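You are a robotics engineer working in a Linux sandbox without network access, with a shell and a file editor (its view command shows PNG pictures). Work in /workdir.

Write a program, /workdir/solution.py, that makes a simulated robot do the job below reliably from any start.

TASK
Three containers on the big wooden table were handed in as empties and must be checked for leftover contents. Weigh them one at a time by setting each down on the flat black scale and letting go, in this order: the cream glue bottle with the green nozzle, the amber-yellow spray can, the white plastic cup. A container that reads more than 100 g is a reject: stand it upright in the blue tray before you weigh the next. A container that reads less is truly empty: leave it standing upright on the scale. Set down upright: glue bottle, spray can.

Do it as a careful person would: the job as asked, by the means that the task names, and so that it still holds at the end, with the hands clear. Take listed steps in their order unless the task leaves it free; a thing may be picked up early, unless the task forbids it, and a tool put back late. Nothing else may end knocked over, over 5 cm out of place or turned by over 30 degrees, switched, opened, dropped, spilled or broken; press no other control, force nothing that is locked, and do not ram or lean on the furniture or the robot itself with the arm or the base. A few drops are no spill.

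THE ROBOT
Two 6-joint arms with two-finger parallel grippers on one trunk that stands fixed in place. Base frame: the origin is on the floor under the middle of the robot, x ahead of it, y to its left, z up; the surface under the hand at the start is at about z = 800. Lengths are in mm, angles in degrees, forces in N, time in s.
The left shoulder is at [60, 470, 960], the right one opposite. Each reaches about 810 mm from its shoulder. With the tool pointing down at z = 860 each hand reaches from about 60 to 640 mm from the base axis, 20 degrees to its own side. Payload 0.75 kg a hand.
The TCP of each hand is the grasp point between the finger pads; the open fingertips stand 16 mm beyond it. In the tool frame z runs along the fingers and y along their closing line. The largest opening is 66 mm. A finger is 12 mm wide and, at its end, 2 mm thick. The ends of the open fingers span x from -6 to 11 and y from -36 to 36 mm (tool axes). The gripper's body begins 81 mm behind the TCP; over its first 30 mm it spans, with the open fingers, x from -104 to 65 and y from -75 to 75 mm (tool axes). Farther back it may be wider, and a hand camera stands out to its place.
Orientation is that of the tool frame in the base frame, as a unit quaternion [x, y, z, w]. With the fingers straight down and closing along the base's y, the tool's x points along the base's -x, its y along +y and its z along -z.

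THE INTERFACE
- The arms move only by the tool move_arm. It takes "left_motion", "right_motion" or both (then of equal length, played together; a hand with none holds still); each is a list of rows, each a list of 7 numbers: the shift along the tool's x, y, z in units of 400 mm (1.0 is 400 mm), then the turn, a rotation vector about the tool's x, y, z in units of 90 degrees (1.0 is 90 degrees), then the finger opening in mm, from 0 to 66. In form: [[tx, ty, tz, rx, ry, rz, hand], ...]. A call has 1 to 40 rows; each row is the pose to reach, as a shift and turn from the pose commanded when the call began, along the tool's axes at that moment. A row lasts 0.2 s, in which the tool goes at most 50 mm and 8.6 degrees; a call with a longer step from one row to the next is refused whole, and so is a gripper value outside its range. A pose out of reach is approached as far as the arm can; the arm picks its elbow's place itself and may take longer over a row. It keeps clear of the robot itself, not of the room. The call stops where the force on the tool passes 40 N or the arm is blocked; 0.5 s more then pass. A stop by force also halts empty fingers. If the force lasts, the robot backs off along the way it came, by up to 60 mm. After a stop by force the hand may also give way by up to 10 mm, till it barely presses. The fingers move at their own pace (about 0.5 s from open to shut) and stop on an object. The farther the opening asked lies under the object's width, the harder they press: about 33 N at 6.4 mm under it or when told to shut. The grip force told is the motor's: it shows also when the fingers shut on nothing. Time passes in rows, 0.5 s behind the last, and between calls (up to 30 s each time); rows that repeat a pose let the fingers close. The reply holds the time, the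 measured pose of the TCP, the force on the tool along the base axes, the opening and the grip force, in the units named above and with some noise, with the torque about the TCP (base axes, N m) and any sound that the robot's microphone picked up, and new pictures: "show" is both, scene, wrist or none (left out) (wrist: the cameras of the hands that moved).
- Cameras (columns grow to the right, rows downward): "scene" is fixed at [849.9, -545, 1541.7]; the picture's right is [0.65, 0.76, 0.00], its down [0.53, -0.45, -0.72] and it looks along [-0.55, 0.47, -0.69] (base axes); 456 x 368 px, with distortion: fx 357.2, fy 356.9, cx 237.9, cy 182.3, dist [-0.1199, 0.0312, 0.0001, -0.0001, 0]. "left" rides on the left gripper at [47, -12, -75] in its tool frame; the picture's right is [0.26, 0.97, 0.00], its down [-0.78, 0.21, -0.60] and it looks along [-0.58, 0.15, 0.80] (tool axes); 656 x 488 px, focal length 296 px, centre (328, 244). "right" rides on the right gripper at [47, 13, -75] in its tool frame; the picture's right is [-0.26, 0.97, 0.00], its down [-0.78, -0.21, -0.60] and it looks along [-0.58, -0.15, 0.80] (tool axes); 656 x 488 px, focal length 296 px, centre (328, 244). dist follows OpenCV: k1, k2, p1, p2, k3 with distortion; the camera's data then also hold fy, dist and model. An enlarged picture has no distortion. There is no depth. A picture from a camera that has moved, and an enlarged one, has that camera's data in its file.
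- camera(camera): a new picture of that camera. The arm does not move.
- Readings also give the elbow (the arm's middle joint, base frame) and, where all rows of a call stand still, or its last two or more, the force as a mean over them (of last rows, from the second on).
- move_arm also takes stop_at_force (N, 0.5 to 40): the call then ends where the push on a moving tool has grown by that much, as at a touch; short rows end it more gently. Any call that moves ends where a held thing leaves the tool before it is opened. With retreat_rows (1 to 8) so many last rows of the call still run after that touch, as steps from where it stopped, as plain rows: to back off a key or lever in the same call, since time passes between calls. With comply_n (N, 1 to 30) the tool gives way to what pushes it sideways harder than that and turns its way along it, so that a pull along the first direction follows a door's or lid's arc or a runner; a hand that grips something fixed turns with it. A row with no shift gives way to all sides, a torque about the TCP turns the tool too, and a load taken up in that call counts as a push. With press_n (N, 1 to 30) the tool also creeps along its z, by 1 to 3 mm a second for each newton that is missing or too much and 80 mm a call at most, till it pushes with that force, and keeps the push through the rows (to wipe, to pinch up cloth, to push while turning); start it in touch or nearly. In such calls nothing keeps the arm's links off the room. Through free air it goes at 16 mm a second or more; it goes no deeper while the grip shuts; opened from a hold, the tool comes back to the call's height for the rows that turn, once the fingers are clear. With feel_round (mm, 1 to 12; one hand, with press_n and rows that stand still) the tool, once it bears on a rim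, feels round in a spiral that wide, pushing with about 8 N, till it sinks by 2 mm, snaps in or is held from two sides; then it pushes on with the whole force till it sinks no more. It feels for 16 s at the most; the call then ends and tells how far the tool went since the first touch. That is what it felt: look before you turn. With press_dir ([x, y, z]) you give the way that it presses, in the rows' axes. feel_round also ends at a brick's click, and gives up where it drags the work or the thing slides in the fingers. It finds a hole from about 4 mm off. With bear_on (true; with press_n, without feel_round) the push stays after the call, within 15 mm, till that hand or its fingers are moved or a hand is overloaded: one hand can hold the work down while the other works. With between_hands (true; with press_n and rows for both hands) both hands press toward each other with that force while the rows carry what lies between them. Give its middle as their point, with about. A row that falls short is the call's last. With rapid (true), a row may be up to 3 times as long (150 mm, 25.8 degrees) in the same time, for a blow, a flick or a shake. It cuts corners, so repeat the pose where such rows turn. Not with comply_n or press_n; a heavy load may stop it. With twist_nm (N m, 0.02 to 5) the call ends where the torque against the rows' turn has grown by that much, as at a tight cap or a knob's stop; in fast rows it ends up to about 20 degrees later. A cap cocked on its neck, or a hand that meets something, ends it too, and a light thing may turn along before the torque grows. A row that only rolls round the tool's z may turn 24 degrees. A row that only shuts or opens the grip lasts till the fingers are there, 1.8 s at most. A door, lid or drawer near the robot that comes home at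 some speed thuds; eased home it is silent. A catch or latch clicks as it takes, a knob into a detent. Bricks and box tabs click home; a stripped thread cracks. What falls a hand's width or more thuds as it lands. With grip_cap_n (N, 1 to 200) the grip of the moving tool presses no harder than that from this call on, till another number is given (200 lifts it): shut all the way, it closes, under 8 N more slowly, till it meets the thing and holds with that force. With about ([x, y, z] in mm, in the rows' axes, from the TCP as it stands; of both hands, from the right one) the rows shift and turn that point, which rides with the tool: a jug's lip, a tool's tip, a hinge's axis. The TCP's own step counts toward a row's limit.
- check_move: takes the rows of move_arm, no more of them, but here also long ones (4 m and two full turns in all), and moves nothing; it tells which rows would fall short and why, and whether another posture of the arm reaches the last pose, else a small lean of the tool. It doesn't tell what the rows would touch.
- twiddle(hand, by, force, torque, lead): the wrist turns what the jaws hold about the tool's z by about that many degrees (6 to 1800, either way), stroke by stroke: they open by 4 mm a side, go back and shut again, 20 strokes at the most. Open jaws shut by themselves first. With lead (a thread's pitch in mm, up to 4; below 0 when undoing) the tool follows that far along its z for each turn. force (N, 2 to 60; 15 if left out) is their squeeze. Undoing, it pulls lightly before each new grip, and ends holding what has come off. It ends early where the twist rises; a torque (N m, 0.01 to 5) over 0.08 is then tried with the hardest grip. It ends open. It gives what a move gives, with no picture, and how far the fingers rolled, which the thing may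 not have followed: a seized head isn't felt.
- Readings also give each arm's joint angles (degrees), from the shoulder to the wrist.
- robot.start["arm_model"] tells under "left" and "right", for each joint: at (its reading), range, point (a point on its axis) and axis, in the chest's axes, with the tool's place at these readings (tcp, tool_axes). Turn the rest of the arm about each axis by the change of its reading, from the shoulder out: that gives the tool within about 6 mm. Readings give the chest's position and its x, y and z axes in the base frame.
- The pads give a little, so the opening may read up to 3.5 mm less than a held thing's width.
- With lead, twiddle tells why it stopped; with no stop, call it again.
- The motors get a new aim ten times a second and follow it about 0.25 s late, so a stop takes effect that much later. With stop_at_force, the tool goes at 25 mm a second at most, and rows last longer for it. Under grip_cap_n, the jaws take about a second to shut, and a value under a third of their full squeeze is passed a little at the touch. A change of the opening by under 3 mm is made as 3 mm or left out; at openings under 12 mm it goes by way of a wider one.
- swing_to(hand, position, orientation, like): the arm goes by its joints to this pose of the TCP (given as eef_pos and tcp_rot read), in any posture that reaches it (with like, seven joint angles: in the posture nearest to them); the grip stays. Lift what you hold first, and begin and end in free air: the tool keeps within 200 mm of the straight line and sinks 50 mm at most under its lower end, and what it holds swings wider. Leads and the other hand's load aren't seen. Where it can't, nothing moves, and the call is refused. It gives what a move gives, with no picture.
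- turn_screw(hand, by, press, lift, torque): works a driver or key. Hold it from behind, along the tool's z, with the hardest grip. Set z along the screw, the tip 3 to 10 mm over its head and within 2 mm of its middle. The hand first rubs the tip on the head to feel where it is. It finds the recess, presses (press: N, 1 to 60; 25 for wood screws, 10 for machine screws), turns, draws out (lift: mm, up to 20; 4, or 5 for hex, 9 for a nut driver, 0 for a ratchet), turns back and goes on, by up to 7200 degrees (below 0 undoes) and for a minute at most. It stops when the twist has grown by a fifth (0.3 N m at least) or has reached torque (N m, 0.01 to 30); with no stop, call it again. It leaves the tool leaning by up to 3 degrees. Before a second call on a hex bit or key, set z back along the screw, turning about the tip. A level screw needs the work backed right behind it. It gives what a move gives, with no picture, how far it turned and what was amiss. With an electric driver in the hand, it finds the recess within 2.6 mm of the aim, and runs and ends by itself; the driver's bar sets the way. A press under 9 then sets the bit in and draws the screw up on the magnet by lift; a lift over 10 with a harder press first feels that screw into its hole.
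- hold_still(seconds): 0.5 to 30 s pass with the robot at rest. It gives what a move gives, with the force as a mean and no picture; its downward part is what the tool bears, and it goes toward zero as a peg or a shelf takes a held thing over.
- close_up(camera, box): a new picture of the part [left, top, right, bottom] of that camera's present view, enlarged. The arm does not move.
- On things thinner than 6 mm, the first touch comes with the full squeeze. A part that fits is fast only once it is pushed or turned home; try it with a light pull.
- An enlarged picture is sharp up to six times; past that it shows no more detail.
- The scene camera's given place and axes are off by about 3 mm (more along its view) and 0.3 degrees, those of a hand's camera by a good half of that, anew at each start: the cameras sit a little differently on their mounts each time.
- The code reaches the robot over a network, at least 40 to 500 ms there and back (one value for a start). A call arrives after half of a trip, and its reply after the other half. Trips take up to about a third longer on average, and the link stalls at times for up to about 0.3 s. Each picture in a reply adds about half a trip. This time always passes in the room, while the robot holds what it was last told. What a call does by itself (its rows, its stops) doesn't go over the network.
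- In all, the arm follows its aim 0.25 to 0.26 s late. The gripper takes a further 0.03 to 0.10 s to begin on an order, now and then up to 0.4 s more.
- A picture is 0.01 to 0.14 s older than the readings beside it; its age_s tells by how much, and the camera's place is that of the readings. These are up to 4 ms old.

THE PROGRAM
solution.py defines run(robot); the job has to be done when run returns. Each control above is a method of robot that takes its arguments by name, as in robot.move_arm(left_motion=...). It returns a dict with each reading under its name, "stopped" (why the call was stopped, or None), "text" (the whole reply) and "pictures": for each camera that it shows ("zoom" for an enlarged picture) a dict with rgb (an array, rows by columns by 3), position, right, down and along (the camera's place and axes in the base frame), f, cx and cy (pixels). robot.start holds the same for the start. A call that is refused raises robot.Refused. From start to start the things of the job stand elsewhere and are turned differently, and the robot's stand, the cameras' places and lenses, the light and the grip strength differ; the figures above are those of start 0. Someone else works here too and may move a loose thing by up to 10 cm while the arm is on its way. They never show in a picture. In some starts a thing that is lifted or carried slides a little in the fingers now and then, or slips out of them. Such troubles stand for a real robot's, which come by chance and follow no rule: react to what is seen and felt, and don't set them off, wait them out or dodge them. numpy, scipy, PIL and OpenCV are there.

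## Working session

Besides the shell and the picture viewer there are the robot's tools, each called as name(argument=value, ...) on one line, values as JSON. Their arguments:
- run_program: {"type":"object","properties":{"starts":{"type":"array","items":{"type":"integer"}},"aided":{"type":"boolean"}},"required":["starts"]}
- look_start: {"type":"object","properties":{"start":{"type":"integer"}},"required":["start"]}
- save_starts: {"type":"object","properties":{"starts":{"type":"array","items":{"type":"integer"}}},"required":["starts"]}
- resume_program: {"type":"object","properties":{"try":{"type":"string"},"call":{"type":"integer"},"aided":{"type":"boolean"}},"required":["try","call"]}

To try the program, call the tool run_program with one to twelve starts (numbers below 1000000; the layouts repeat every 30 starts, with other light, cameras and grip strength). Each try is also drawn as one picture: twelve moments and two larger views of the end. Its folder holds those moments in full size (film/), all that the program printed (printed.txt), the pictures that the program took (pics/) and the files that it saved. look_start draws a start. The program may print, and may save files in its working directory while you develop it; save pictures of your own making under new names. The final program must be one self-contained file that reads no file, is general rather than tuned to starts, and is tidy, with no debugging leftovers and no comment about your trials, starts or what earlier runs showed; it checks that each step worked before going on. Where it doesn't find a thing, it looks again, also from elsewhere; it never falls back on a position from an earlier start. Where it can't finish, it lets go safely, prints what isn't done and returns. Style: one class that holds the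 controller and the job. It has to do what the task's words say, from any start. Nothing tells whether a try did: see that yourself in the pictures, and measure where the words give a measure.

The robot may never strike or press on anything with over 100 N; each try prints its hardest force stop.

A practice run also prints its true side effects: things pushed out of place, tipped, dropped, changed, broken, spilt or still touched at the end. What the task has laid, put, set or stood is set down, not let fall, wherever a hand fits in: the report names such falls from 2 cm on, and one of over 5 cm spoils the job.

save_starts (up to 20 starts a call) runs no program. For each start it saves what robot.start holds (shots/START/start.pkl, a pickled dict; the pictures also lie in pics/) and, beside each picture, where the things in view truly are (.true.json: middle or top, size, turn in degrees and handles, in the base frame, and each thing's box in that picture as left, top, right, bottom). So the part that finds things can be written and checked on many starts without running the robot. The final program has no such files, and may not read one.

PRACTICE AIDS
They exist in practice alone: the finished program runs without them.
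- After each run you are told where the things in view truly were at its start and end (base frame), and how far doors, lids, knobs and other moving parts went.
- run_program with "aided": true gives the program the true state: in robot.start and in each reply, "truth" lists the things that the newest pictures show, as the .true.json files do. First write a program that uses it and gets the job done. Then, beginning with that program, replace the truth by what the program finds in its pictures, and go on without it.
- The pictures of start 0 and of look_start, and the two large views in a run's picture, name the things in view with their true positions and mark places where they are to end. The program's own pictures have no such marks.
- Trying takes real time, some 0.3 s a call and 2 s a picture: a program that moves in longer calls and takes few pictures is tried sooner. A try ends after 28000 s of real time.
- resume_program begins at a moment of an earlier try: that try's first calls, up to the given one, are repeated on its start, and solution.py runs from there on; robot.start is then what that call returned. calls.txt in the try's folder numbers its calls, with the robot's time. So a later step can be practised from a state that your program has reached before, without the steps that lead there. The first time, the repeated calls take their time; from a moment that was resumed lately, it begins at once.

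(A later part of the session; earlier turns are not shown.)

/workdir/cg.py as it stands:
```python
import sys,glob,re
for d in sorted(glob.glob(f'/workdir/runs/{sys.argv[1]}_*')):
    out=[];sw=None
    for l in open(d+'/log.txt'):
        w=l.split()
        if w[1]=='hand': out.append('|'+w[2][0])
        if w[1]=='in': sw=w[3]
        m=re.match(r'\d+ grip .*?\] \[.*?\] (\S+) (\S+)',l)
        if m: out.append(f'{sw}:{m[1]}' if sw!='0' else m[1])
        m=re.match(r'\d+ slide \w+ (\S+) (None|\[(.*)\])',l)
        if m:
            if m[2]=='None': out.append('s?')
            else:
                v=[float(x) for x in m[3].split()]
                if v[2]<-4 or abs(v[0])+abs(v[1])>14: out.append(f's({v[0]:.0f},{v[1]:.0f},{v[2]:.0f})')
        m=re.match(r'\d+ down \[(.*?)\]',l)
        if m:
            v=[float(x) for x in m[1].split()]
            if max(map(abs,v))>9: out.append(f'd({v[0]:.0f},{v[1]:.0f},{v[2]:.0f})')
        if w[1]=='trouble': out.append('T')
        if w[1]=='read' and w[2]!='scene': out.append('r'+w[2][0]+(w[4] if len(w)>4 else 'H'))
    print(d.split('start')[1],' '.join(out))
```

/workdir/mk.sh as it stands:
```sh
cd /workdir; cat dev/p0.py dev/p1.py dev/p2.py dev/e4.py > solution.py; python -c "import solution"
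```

run_program(starts=[24,54,21], aided=true)

```text
start 24: the program ran to its end; ended at 237 s after 161 calls; force stops 0; side effects: none; picture: runs/028_start24/film.png
truly, at the start (base frame, mm): glue bottle middle [369.0, 291.0, 902.0], turned -28.0 degrees; parts scale pan top [518.0, 75.0, 818.0], turned -90.0 degrees; picking tray top [450.0, -250.0, 804.0], turned -90.0 degrees; lacquer spray can middle [544.0, 222.0, 888.0], turned 179.0 degrees; mixing cup middle [348.0, 10.0, 840.0], turned -90.0 degrees; lacquer spray can nozzle middle [544.0, 222.0, 985.0], slid to -0.0 (shut 0.0, open 5.0); parts scale tare button middle [414.0, 20.0, 819.0], slid to -0.0 (shut 0.0, open 2.0); parts scale middle [500.0, 75.0, 809.0], turned -90.0 degrees; picking tray middle [450.0, -250.0, 825.0], turned -90.0 degrees
truly, at the end (base frame, mm): glue bottle middle [497.0, -330.0, 906.0], turned -96.0 degrees; parts scale pan top [518.0, 75.0, 818.0], turned -90.0 degrees; picking tray top [450.0, -250.0, 804.0], turned -90.0 degrees; lacquer spray can middle [429.0, -239.0, 892.0], turned 130.0 degrees; mixing cup middle [348.0, 10.0, 840.0], turned -90.0 degrees; lacquer spray can nozzle middle [429.0, -239.0, 989.0], slid to -0.0 (shut 0.0, open 5.0); picking tray middle [450.0, -250.0, 825.0], turned -90.0 degrees
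truly, parts that move: lacquer spray can nozzle slides from 0 (shut) to 5 (open) mm: -0 at the start, -0 to -0 on the way, -0 at the end; parts scale tare button slides from 0 (shut) to 2 (open) mm: -0 at the start, -0 to -0 on the way, -0 at the end; cordless driver direction switch slides from 0 (shut) to 12 (open) mm: 0 at the start, 0 to 0 on the way, 0 at the end; doweled stile left dowel slides from 0 (shut) to 14 (open) mm: 0 at the start, 0 to 0 on the way, 0 at the end; cordless driver switch slides from 0 (shut) to 12 (open) mm: 0 at the start, 0 to 0 on the way, 0 at the end

start 54: the program ran to its end; ended at 221 s after 160 calls; force stops 0; side effects: none; picture: runs/028_start54/film.png
truly, at the start (base frame, mm): glue bottle middle [369.0, 291.0, 902.0], turned -28.0 degrees; parts scale pan top [518.0, 75.0, 818.0], turned -90.0 degrees; picking tray top [450.0, -250.0, 804.0], turned -90.0 degrees; lacquer spray can middle [544.0, 222.0, 888.0], turned 179.0 degrees; mixing cup middle [348.0, 10.0, 840.0], turned -90.0 degrees; lacquer spray can nozzle middle [544.0, 222.0, 985.0], slid to -0.0 (shut 0.0, open 5.0); parts scale tare button middle [414.0, 20.0, 819.0], slid to -0.0 (shut 0.0, open 2.0); parts scale middle [500.0, 75.0, 809.0], turned -90.0 degrees; picking tray middle [450.0, -250.0, 825.0], turned -90.0 degrees
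truly, at the end (base frame, mm): glue bottle middle [496.0, -345.0, 906.0], turned -96.0 degrees; parts scale pan top [518.0, 75.0, 818.0], turned -90.0 degrees; picking tray top [450.0, -250.0, 804.0], turned -90.0 degrees; lacquer spray can middle [432.0, -255.0, 892.0], turned 130.0 degrees; mixing cup middle [348.0, 10.0, 840.0], turned -90.0 degrees; lacquer spray can nozzle middle [432.0, -255.0, 989.0], slid to -0.0 (shut 0.0, open 5.0); picking tray middle [450.0, -250.0, 825.0], turned -90.0 degrees
truly, parts that move: lacquer spray can nozzle slides from 0 (shut) to 5 (open) mm: -0 at the start, -0 to -0 on the way, -0 at the end; parts scale tare button slides from 0 (shut) to 2 (open) mm: -0 at the start, -0 to -0 on the way, -0 at the end; cordless driver direction switch slides from 0 (shut) to 12 (open) mm: 0 at the start, 0 to 0 on the way, 0 at the end; doweled stile left dowel slides from 0 (shut) to 14 (open) mm: 0 at the start, 0 to 0 on the way, 0 at the end; cordless driver switch slides from 0 (shut) to 12 (open) mm: 0 at the start, 0 to 0 on the way, 0 at the end

start 21: the program ran to its end; ended at 234 s after 181 calls; force stops 0; side effects: none; picture: runs/028_start21/film.png
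truly, at the start (base frame, mm): glue bottle middle [374.0, 243.0, 902.0], turned -140.0 degrees; parts scale pan top [518.0, 75.0, 818.0], turned -90.0 degrees; picking tray top [404.0, -259.0, 804.0], turned -95.0 degrees; lacquer spray can middle [518.0, 292.0, 888.0], turned 59.0 degrees; mixing cup middle [348.0, 10.0, 840.0], turned -90.0 degrees; lacquer spray can nozzle middle [518.0, 292.0, 985.0], slid to -0.0 (shut 0.0, open 5.0); picking tray middle [404.0, -259.0, 825.0], turned -95.0 degrees; parts scale tare button middle [414.0, 20.0, 819.0], slid to -0.0 (shut 0.0, open 2.0); parts scale middle [500.0, 75.0, 809.0], turned -90.0 degrees; poplar keystone middle [650.0, -150.0, 815.0], turned -85.0 degrees
truly, at the end (base frame, mm): glue bottle middle [429.0, -353.0, 906.0], turned 159.0 degrees; parts scale pan top [518.0, 75.0, 818.0], turned -90.0 degrees; picking tray top [404.0, -259.0, 804.0], turned -95.0 degrees; lacquer spray can middle [419.0, -207.0, 892.0], turned -18.0 degrees; mixing cup middle [348.0, 10.0, 840.0], turned -90.0 degrees; lacquer spray can nozzle middle [419.0, -207.0, 989.0], slid to -0.0 (shut 0.0, open 5.0); picking tray middle [404.0, -259.0, 825.0], turned -95.0 degrees
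truly, parts that move: lacquer spray can nozzle slides from 0 (shut) to 5 (open) mm: -0 at the start, -0 to -0 on the way, -0 at the end; parts scale tare button slides from 0 (shut) to 2 (open) mm: -0 at the start, -0 to -0 on the way, -0 at the end; cordless driver direction switch slides from 0 (shut) to 12 (open) mm: 0 at the start, 0 to 0 on the way, 0 at the end; cordless driver switch slides from 0 (shut) to 12 (open) mm: 0 at the start, 0 to 0 on the way, 0 at the end; doweled stile left dowel slides from 0 (shut) to 14 (open) mm: 0 at the start, 0 to 0 on the way, 0 at the end
```

```bash
cd /workdir && for s in 24 54 21; do echo == $s; cut -c1-110 runs/028_start$s/out.txt | grep -v -E "^(grip|down)"; done
```

```text
== 24
hand left scale
in 45 0
bottle far 683.1929819648731
hand right tray
in 58 0
63 2 [ 495.   76. 1010.] [ -2.  -4. -10.] [52. 38.  0. 59. -0. 26. -0.] 26.9 
64 2 [ 496.   76. 1015.] [  5.   6. -10.] [52. 38.  0. 58. -1. 26. -0.] 26.9 
65 1 [ 497.   78. 1020.] [  1.   1. -14.] [52. 38.  0. 58. -1. 26. -0.] 26.9 
74 33 [ 497. -307. 1056.] [14.  8. -4.] [ 30.  -6.   0. 117. -61.  26.  76.] 26.9 
78 6 [ 497. -304. 1005.] [ 1. -1.  3.] [ 32.  -1.   0. 122. -84.  26. 100.] 26.9 
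79 2 [ 497. -307.  987.] [-0.  1.  2.] [ 31.   1.   0. 123. -87.  26. 102.] 26.9 
hand left scale
in 43 0
can far 714.0989400868245
hand left scale
in 44 0
hand right tray
in 50 0
206 4 [470.  47. 949.] [ -4.  -6. -10.] [52. 36.  0. 71. -2. 26. -2.] 64.0 
209 2 [472.  48. 982.] [ 10.  11. -10.] [52. 34.  0. 70. -2. 26. -2.] 64.0 
216 24 [ 407. -216. 1010.] [11. 11. -5.] [ 46.  -8.   0. 124. -57.  27.  71.] 64.0 
221 6 [ 412. -218.  955.] [-1.  2.  2.] [ 46.  -2.   0. 130. -82.  23.  98.] 64.0 
222 2 [ 409. -220.  938.] [1. 2. 2.] [ 46.   0.   0. 130. -84.  24. 100.] 64.0 
== 54
hand left scale
in 45 0
bottle far 678.8375886182727
hand right tray
in 58 0
59 2 [ 496.   69. 1001.] [ 1.  0. -9.] [51. 38.  0. 62.  0. 24. -1.] 26.2 
60 2 [ 496.   71. 1013.] [  3.   6. -11.] [51. 37.  0. 61.  1. 24. -3.] 26.2 
61 1 [ 497.   71. 1021.] [ 8. 11. -8.] [51. 37.  0. 61.  0. 24. -2.] 26.2 
70 33 [ 495. -324. 1052.] [15. 10. -4.] [ 29.  -7.   0. 118. -63.  27.  78.] 26.0 
74 6 [ 498. -318. 1004.] [ 1. -1.  3.] [ 30.  -2.   0. 123. -86.  26. 102.] 26.0 
75 2 [ 496. -320.  986.] [ 0. -1.  1.] [ 30.  -0.   0. 125. -89.  26. 104.] 26.0 
hand left scale
in 43 0
can far 707.1436315367276
hand left scale
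in 45 0
hand right tray
in 50 0
194 2 [472.  56. 983.] [16. 20. -5.] [52. 35.  0. 68. -3. 26. -0.] 63.6 
202 26 [ 411. -232. 1011.] [11. 10. -5.] [ 45.  -9.   0. 125. -56.  28.  70.] 63.6 
206 6 [ 417. -234.  955.] [0. 2. 2.] [ 44.  -2.   0. 130. -81.  24.  97.] 63.6 
207 2 [ 415. -235.  941.] [-2.  1.  1.] [ 44.  -1.   0. 131. -82.  23.  97.] 63.6 
== 21
hand left scale
in 45 0
bottle far 667.5973828129901
hand right tray
in 56 0
60 2 [ 498.   46. 1016.] [  7.  10. -10.] [50. 33.  0. 67. -0. 24. -0.] 27.8 
68 31 [ 440. -345. 1050.] [14.  8. -2.] [ 31. -18.   0. 129. -61.  30.  78.] 27.8 
71 6 [ 442. -344.  995.] [2. 1. 4.] [ 31. -12.   0. 135. -83.  27. 101.] 27.8 
72 2 [ 441. -345.  981.] [0. 1. 2.] [ 31. -10.   0. 136. -85.  27. 103.] 27.8 
hand left scale
in 40 0
in 40 15
can far 704.5358928248921
hand left scale
in 46 0
hand right tray
in 49 0
208 2 [480.  38. 971.] [  5.   6. -11.] [50. 34.  0. 70. -1. 26.  1.] 64.4 
215 22 [ 418. -204. 1008.] [11. 13. -2.] [ 46.  -5.   0. 121. -53.  28.  71.] 64.4 
219 7 [ 422. -202.  952.] [0. 2. 3.] [ 46.   2.   0. 126. -77.  23.  97.] 64.4 
220 2 [ 419. -205.  937.] [-1.  3.  2.] [ 46.   3.   0. 126. -78.  22.  97.] 64.4 
```

```bash
cd /workdir && sh mk.sh && cp dev/p0.py dev/p1.py dev/p2.py good/
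```

```text
(no output)
```

run_program(starts=[35,37,38,41,44,47,50,51])

```text
start 35: the program ran to its end; ended at 246 s after 187 calls; force stops 0; side effects: none; picture: runs/029_start35/film.png
truly, at the start (base frame, mm): glue bottle middle [349.0, 363.0, 902.0], turned -145.0 degrees; parts scale pan top [468.0, 75.0, 818.0], turned -90.0 degrees; picking tray top [368.0, -277.0, 804.0], turned -100.0 degrees; lacquer spray can middle [503.0, 208.0, 888.0], turned -93.0 degrees; mixing cup middle [298.0, 10.0, 840.0], turned -90.0 degrees; lacquer spray can nozzle middle [503.0, 208.0, 985.0], slid to -0.0 (shut 0.0, open 5.0); parts scale tare button middle [364.0, 20.0, 819.0], slid to -0.0 (shut 0.0, open 2.0); picking tray middle [368.0, -277.0, 825.0], turned -100.0 degrees; parts scale middle [450.0, 75.0, 809.0], turned -90.0 degrees; poplar keystone middle [600.0, -150.0, 815.0], turned -85.0 degrees
truly, at the end (base frame, mm): glue bottle middle [396.0, -368.0, 906.0], turned 129.0 degrees; picking tray top [368.0, -277.0, 804.0], turned -100.0 degrees; lacquer spray can middle [422.0, -196.0, 892.0], turned -133.0 degrees; mixing cup middle [456.0, 59.0, 858.0], turned -62.0 degrees; lacquer spray can nozzle middle [422.0, -196.0, 989.0], slid to -0.0 (shut 0.0, open 5.0); picking tray middle [368.0, -277.0, 825.0], turned -100.0 degrees; parts scale tare button middle [364.0, 19.0, 819.0], slid to -0.0 (shut 0.0, open 2.0); parts scale middle [450.0, 75.0, 809.0], turned -90.0 degrees
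truly, parts that move: lacquer spray can nozzle slides from 0 (shut) to 5 (open) mm: -0 at the start, -0 to -0 on the way, -0 at the end; parts scale tare button slides from 0 (shut) to 2 (open) mm: -0 at the start, -0 to -0 on the way, -0 at the end; cordless driver switch slides from 0 (shut) to 12 (open) mm: 0 at the start, 0 to 0 on the way, 0 at the end; cordless driver direction switch slides from 0 (shut) to 12 (open) mm: 0 at the start, 0 to 0 on the way, 0 at the end; doweled stile left dowel slides from 0 (shut) to 14 (open) mm: 0 at the start, 0 to 0 on the way, 0 at the end
bottle: 420 g
can: 390 g
cup: 25 g
Done: bottle -> tray, can -> tray, cup -> scale

start 37: the program ran to its end; ended at 236 s after 194 calls; force stops 0; side effects: none; picture: runs/029_start37/film.png
truly, at the start (base frame, mm): glue bottle middle [447.0, 314.0, 902.0], turned -111.0 degrees; parts scale pan top [518.0, 75.0, 818.0], turned -90.0 degrees; picking tray top [424.0, -230.0, 804.0], turned -95.0 degrees; lacquer spray can middle [563.0, 293.0, 888.0], turned 73.0 degrees; mixing cup middle [348.0, 10.0, 840.0], turned -90.0 degrees; lacquer spray can nozzle middle [563.0, 293.0, 985.0], slid to -0.0 (shut 0.0, open 5.0); picking tray middle [424.0, -230.0, 825.0], turned -95.0 degrees; parts scale tare button middle [414.0, 20.0, 819.0], slid to -0.0 (shut 0.0, open 2.0); parts scale middle [500.0, 75.0, 809.0], turned -90.0 degrees; poplar keystone middle [650.0, -150.0, 815.0], turned -85.0 degrees
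truly, at the end (base frame, mm): glue bottle middle [452.0, -315.0, 906.0], turned 179.0 degrees; parts scale pan top [518.0, 75.0, 818.0], turned -90.0 degrees; picking tray top [424.0, -230.0, 804.0], turned -95.0 degrees; lacquer spray can middle [438.0, -162.0, 892.0], turned 21.0 degrees; mixing cup middle [493.0, 63.0, 858.0], turned -56.0 degrees; lacquer spray can nozzle middle [438.0, -162.0, 989.0], slid to -0.0 (shut 0.0, open 5.0); picking tray middle [424.0, -230.0, 825.0], turned -95.0 degrees; parts scale tare button middle [414.0, 20.0, 819.0], slid to -0.0 (shut 0.0, open 2.0)
truly, parts that move: lacquer spray can nozzle slides from 0 (shut) to 5 (open) mm: -0 at the start, -0 to -0 on the way, -0 at the end; parts scale tare button slides from 0 (shut) to 2 (open) mm: -0 at the start, -0 to -0 on the way, -0 at the end
bottle: 420 g
can: 390 g
cup: 25 g
Done: bottle -> tray, can -> tray, cup -> scale

start 38: the program ran to its end; ended at 214 s after 166 calls; force stops 0; side effects: none; picture: runs/029_start38/film.png
truly, at the start (base frame, mm): glue bottle middle [362.0, 210.0, 902.0], turned 27.0 degrees; parts scale pan top [468.0, -25.0, 818.0], turned -90.0 degrees; picking tray top [385.0, -408.0, 804.0], turned -82.0 degrees; lacquer spray can middle [501.0, 203.0, 888.0], turned 102.0 degrees; mixing cup middle [298.0, -90.0, 840.0], turned -90.0 degrees; lacquer spray can nozzle middle [501.0, 203.0, 985.0], slid to -0.0 (shut 0.0, open 5.0); parts scale middle [450.0, -25.0, 809.0], turned -90.0 degrees; parts scale tare button middle [364.0, -80.0, 819.0], slid to -0.0 (shut 0.0, open 2.0); picking tray middle [385.0, -408.0, 825.0], turned -82.0 degrees; poplar keystone middle [600.0, -250.0, 815.0], turned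 -85.0 degrees
truly, at the end (base frame, mm): glue bottle middle [362.0, -511.0, 906.0], turned -42.0 degrees; parts scale pan top [468.0, -25.0, 818.0], turned -90.0 degrees; picking tray top [385.0, -408.0, 804.0], turned -82.0 degrees; lacquer spray can middle [353.0, -358.0, 892.0], turned 45.0 degrees; mixing cup middle [444.0, -20.0, 858.0], turned -92.0 degrees; lacquer spray can nozzle middle [353.0, -358.0, 989.0], slid to -0.0 (shut 0.0, open 5.0); picking tray middle [385.0, -408.0, 825.0], turned -82.0 degrees; parts scale tare button middle [364.0, -80.0, 819.0], slid to -0.0 (shut 0.0, open 2.0)
truly, parts that move: lacquer spray can nozzle slides from 0 (shut) to 5 (open) mm: -0 at the start, -0 to -0 on the way, -0 at the end; parts scale tare button slides from 0 (shut) to 2 (open) mm: -0 at the start, -0 to -0 on the way, -0 at the end; cordless driver direction switch slides from 0 (shut) to 12 (open) mm: 0 at the start, 0 to 0 on the way, 0 at the end; cordless driver switch slides from 0 (shut) to 12 (open) mm: 0 at the start, 0 to 0 on the way, 0 at the end
bottle: 420 g
can: 390 g
cup: 25 g
Done: bottle -> tray, can -> tray, cup -> scale

start 41: the program ran to its end; ended at 278 s after 203 calls; force stops 0; side effects: none; picture: runs/029_start41/film.png
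truly, at the start (base frame, mm): glue bottle middle [317.0, 190.0, 902.0], turned -41.0 degrees; parts scale pan top [468.0, -25.0, 818.0], turned -90.0 degrees; picking tray top [356.0, -377.0, 804.0], turned -95.0 degrees; lacquer spray can middle [466.0, 147.0, 888.0], turned 76.0 degrees; mixing cup middle [298.0, -90.0, 840.0], turned -90.0 degrees; lacquer spray can nozzle middle [466.0, 147.0, 985.0], slid to -0.0 (shut 0.0, open 5.0); parts scale middle [450.0, -25.0, 809.0], turned -90.0 degrees; parts scale tare button middle [364.0, -80.0, 819.0], slid to -0.0 (shut 0.0, open 2.0); picking tray middle [356.0, -377.0, 825.0], turned -95.0 degrees; poplar keystone middle [600.0, -250.0, 815.0], turned -85.0 degrees
truly, at the end (base frame, mm): glue bottle middle [387.0, -459.0, 906.0], turned -90.0 degrees; parts scale pan top [468.0, -25.0, 818.0], turned -90.0 degrees; picking tray top [356.0, -377.0, 804.0], turned -95.0 degrees; lacquer spray can middle [398.0, -301.0, 892.0], turned 71.0 degrees; mixing cup middle [460.0, -8.0, 858.0], turned -95.0 degrees; lacquer spray can nozzle middle [398.0, -301.0, 989.0], slid to -0.0 (shut 0.0, open 5.0); picking tray middle [356.0, -377.0, 825.0], turned -95.0 degrees; parts scale tare button middle [364.0, -80.0, 819.0], slid to -0.0 (shut 0.0, open 2.0)
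truly, parts that move: lacquer spray can nozzle slides from 0 (shut) to 5 (open) mm: -0 at the start, -0 to -0 on the way, -0 at the end; parts scale tare button slides from 0 (shut) to 2 (open) mm: -0 at the start, -0 to -0 on the way, -0 at the end; cordless driver direction switch slides from 0 (shut) to 12 (open) mm: 0 at the start, 0 to 0 on the way, 0 at the end; cordless driver switch slides from 0 (shut) to 12 (open) mm: 0 at the start, 0 to 0 on the way, 0 at the end; doweled stile left dowel slides from 0 (shut) to 14 (open) mm: 0 at the start, 0 to 0 on the way, 0 at the end
bottle: 420 g
can: 390 g
cup: 25 g
Done: bottle -> tray, can -> tray, cup -> scale

start 44: the program ran to its end; ended at 263 s after 191 calls; force stops 0; side effects: none; picture: runs/029_start44/film.png
truly, at the start (base frame, mm): glue bottle middle [358.0, 259.0, 902.0], turned 71.0 degrees; parts scale pan top [468.0, 75.0, 818.0], turned -90.0 degrees; picking tray top [386.0, -271.0, 804.0], turned -99.0 degrees; lacquer spray can middle [443.0, 383.0, 888.0], turned 169.0 degrees; mixing cup middle [298.0, 10.0, 840.0], turned -90.0 degrees; parts scale tare button middle [364.0, 20.0, 819.0], slid to -0.0 (shut 0.0, open 2.0); picking tray middle [386.0, -271.0, 825.0], turned -99.0 degrees; lacquer spray can nozzle middle [443.0, 383.0, 985.0], slid to -0.0 (shut 0.0, open 5.0); parts scale middle [450.0, 75.0, 809.0], turned -90.0 degrees; poplar keystone middle [600.0, -150.0, 815.0], turned -85.0 degrees; rough poplar panel middle [620.0, -360.0, 809.0], turned -88.0 degrees
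truly, at the end (base frame, mm): glue bottle middle [410.0, -359.0, 906.0], turned 2.0 degrees; parts scale pan top [468.0, 75.0, 818.0], turned -90.0 degrees; picking tray top [386.0, -271.0, 804.0], turned -99.0 degrees; lacquer spray can middle [426.0, -183.0, 892.0], turned 101.0 degrees; mixing cup middle [448.0, 54.0, 858.0], turned -63.0 degrees; lacquer spray can nozzle middle [426.0, -183.0, 989.0], slid to -0.0 (shut 0.0, open 5.0); picking tray middle [386.0, -271.0, 825.0], turned -99.0 degrees; parts scale tare button middle [364.0, 20.0, 819.0], slid to -0.0 (shut 0.0, open 2.0); parts scale middle [450.0, 75.0, 809.0], turned -90.0 degrees
truly, parts that move: parts scale tare button slides from 0 (shut) to 2 (open) mm: -0 at the start, -0 to -0 on the way, -0 at the end; lacquer spray can nozzle slides from 0 (shut) to 5 (open) mm: -0 at the start, -0 to -0 on the way, -0 at the end; cordless driver switch slides from 0 (shut) to 12 (open) mm: 0 at the start, 0 to 0 on the way, 0 at the end; doweled stile left dowel slides from 0 (shut) to 14 (open) mm: 0 at the start, 0 to 0 on the way, 0 at the end
bottle: 420 g
can: 390 g
cup: 25 g
Done: bottle -> tray, can -> tray, cup -> scale

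start 47: the program ran to its end; ended at 274 s after 192 calls; force stops 0; side effects: none; picture: runs/029_start47/film.png
truly, at the start (base frame, mm): glue bottle middle [366.0, 151.0, 902.0], turned -99.0 degrees; parts scale pan top [468.0, -25.0, 818.0], turned -90.0 degrees; picking tray top [371.0, -424.0, 804.0], turned 74.0 degrees; lacquer spray can middle [493.0, 213.0, 888.0], turned -132.0 degrees; mixing cup middle [298.0, -90.0, 840.0], turned -90.0 degrees; lacquer spray can nozzle middle [493.0, 213.0, 985.0], slid to -0.0 (shut 0.0, open 5.0); parts scale tare button middle [364.0, -80.0, 819.0], slid to -0.0 (shut 0.0, open 2.0); parts scale middle [450.0, -25.0, 809.0], turned -90.0 degrees; picking tray middle [371.0, -424.0, 825.0], turned 74.0 degrees; poplar keystone middle [600.0, -250.0, 815.0], turned -85.0 degrees; rough poplar panel middle [620.0, -460.0, 809.0], turned -88.0 degrees; walnut test board middle [730.0, -260.0, 811.0], turned -87.0 degrees
truly, at the end (base frame, mm): glue bottle middle [375.0, -531.0, 906.0], turned -163.0 degrees; parts scale pan top [468.0, -25.0, 818.0], turned -90.0 degrees; picking tray top [371.0, -424.0, 804.0], turned 74.0 degrees; lacquer spray can middle [362.0, -387.0, 892.0], turned -169.0 degrees; mixing cup middle [469.0, -17.0, 858.0], turned -32.0 degrees; lacquer spray can nozzle middle [362.0, -387.0, 989.0], slid to -0.0 (shut 0.0, open 5.0); picking tray middle [371.0, -424.0, 825.0], turned 74.0 degrees; parts scale tare button middle [364.0, -80.0, 819.0], slid to -0.0 (shut 0.0, open 2.0)
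truly, parts that move: lacquer spray can nozzle slides from 0 (shut) to 5 (open) mm: -0 at the start, -0 to -0 on the way, -0 at the end; parts scale tare button slides from 0 (shut) to 2 (open) mm: -0 at the start, -0 to -0 on the way, -0 at the end; cordless driver switch slides from 0 (shut) to 12 (open) mm: 0 at the start, 0 to 0 on the way, 0 at the end; cordless driver direction switch slides from 0 (shut) to 12 (open) mm: 0 at the start, 0 to 0 on the way, 0 at the end; cordless driver bit turns from 0 (shut) to 360 (open) degrees: 0 at the start, 0 to 0 on the way, 0 at the end
bottle: stopped in row 2 (left hand): the held thing left the tool; the commanded pose is now the measured one
bottle: 420 g
can: 390 g
cup: 25 g
Done: bottle -> tray, can -> tray, cup -> scale

start 50: the program ran to its end; ended at 235 s after 187 calls; force stops 0; side effects: none; picture: runs/029_start50/film.png
truly, at the start (base frame, mm): glue bottle middle [391.0, 280.0, 902.0], turned 86.0 degrees; parts scale pan top [468.0, 25.0, 818.0], turned -90.0 degrees; picking tray top [361.0, -325.0, 804.0], turned 84.0 degrees; lacquer spray can middle [494.0, 222.0, 888.0], turned -168.0 degrees; mixing cup middle [298.0, -40.0, 840.0], turned -90.0 degrees; lacquer spray can nozzle middle [494.0, 222.0, 985.0], slid to -0.0 (shut 0.0, open 5.0); parts scale tare button middle [364.0, -30.0, 819.0], slid to -0.0 (shut 0.0, open 2.0); parts scale middle [450.0, 25.0, 809.0], turned -90.0 degrees; picking tray middle [361.0, -325.0, 825.0], turned 84.0 degrees; poplar keystone middle [600.0, -200.0, 815.0], turned -85.0 degrees
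truly, at the end (base frame, mm): glue bottle middle [378.0, -414.0, 906.0], turned 22.0 degrees; parts scale pan top [468.0, 25.0, 818.0], turned -90.0 degrees; picking tray top [361.0, -325.0, 804.0], turned 84.0 degrees; lacquer spray can middle [365.0, -264.0, 892.0], turned 128.0 degrees; mixing cup middle [460.0, 22.0, 858.0], turned -78.0 degrees; lacquer spray can nozzle middle [365.0, -264.0, 989.0], slid to -0.0 (shut 0.0, open 5.0); picking tray middle [361.0, -325.0, 825.0], turned 84.0 degrees; parts scale tare button middle [364.0, -30.0, 819.0], slid to -0.0 (shut 0.0, open 2.0)
truly, parts that move: lacquer spray can nozzle slides from 0 (shut) to 5 (open) mm: -0 at the start, -0 to -0 on the way, -0 at the end; parts scale tare button slides from 0 (shut) to 2 (open) mm: -0 at the start, -0 to -0 on the way, -0 at the end; doweled stile left dowel slides from 0 (shut) to 14 (open) mm: 0 at the start, 0 to 0 on the way, 0 at the end; cordless driver switch slides from 0 (shut) to 12 (open) mm: 0 at the start, 0 to 0 on the way, 0 at the end
bottle: 420 g
can: 390 g
cup: 25 g
Done: bottle -> tray, can -> tray, cup -> scale

start 51: the program ran to its end; ended at 363 s after 299 calls; force stops 0; side effects: none; picture: runs/029_start51/film.png
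truly, at the start (base frame, mm): glue bottle middle [374.0, 243.0, 902.0], turned -140.0 degrees; parts scale pan top [518.0, 75.0, 818.0], turned -90.0 degrees; picking tray top [404.0, -259.0, 804.0], turned -95.0 degrees; lacquer spray can middle [518.0, 292.0, 888.0], turned 59.0 degrees; mixing cup middle [348.0, 10.0, 840.0], turned -90.0 degrees; lacquer spray can nozzle middle [518.0, 292.0, 985.0], slid to -0.0 (shut 0.0, open 5.0); parts scale tare button middle [414.0, 20.0, 819.0], slid to -0.0 (shut 0.0, open 2.0); picking tray middle [404.0, -259.0, 825.0], turned -95.0 degrees; parts scale middle [500.0, 75.0, 809.0], turned -90.0 degrees; poplar keystone middle [650.0, -150.0, 815.0], turned -85.0 degrees
truly, at the end (base frame, mm): glue bottle middle [433.0, -335.0, 906.0], turned 157.0 degrees; parts scale pan top [518.0, 75.0, 818.0], turned -90.0 degrees; picking tray top [404.0, -259.0, 804.0], turned -95.0 degrees; lacquer spray can middle [423.0, -178.0, 892.0], turned 18.0 degrees; mixing cup middle [486.0, 56.0, 858.0], turned -69.0 degrees; lacquer spray can nozzle middle [423.0, -178.0, 989.0], slid to -0.0 (shut 0.0, open 5.0); picking tray middle [404.0, -259.0, 825.0], turned -95.0 degrees
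truly, parts that move: lacquer spray can nozzle slides from 0 (shut) to 5 (open) mm: -0 at the start, -0 to -0 on the way, -0 at the end; parts scale tare button slides from 0 (shut) to 2 (open) mm: -0 at the start, -0 to -0 on the way, -0 at the end; doweled stile left dowel slides from 0 (shut) to 14 (open) mm: 0 at the start, 0 to 0 on the way, 0 at the end; cordless driver switch slides from 0 (shut) to 12 (open) mm: 0 at the start, 0 to 0 on the way, 0 at the end
bottle: 420 g
can: 390 g
can: the grip missed
cup: 25 g
Done: bottle -> tray, can -> tray, cup -> scale
```

```bash
cd /workdir && python cg.py 029 | cut -c1-300; cat runs/029*/log.txt | grep -E "lifted" | awk '{print $2,$3,$4,$5,$6}' | sed 's/\[ */[/; s/\].*//' | awk '{print $NF}' | sort -n | tr '\n' ' '; echo; cat runs/029*/log.txt | grep stands | awk '{print $3}' | sort -n | head -8 | tr '\n' ' '
```

```text
35 |l 28.6 rl0.9 rl0.9 |r 28.1 |l 64.5 rl0.89 rl0.89 |r 64.0 |l 4.2 rl0.91 rl0.91
37 |l 28.3 rl0.87 rl0.87 |r 28.6 |l 65.2 15:63.6 rl0.89 rl0.89 |r 63.6 |l 6.2 s? s? rl0.89 rl0.89
38 |l 28.5 |r 32.8 |l 64.0 |r 64.2 |r 5.8 s?
41 |l 27.7 |r 27.5 |l 63.8 |r 65.3 -15:65.3 -23:63.8 |r 5.2
44 |l 26.9 s(-9,5,1) rl0.89 rl0.89 |r 28.0 |l 64.8 15:63.7 rl0.9 rl0.9 |r 64.0 |l 3.1 s? s? rl0.9 rl0.91
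47 |l 27.4 T |l 27.1 |r 28.1 |l 63.9 s(2,-0,-7) |r 63.7 |l 6.9 s? s?
50 |l 28.6 rl0.91 rl0.91 |r 27.2 |l 65.5 15:63.6 rl0.91 rl0.91 |r 64.4 |l 7.8 s? s? rl0.91 rl0.91
51 |l 27.6 rl0.89 rl0.89 |r 27.0 |l 65.0 15:64.0 rl0.9 rl0.9 |r 65.0 -15:64.8 -23:65.2 -8:64.8 T |l 63.2 |r 63.6 |l 6.0 s? s? rl0.9 rl0.91
-2.3 -1. -0.9 -0.6 -0.5 0.3 0.3 0.6 0.8 1. 1.2 1.3 1.3 1.4 1.6 1.8 1.9 2.1 2.1 2.2 2.3 2.3 2.6 2.6 2.6 2.6 2.8 2.9 3.3 3.3 3.4 4. 4.5 4.6 4.6 4.8 4.8 5. 5.3 5.3 6.3 
0.55 0.55 0.57 0.62 0.62 0.62 0.62 0.62 
```

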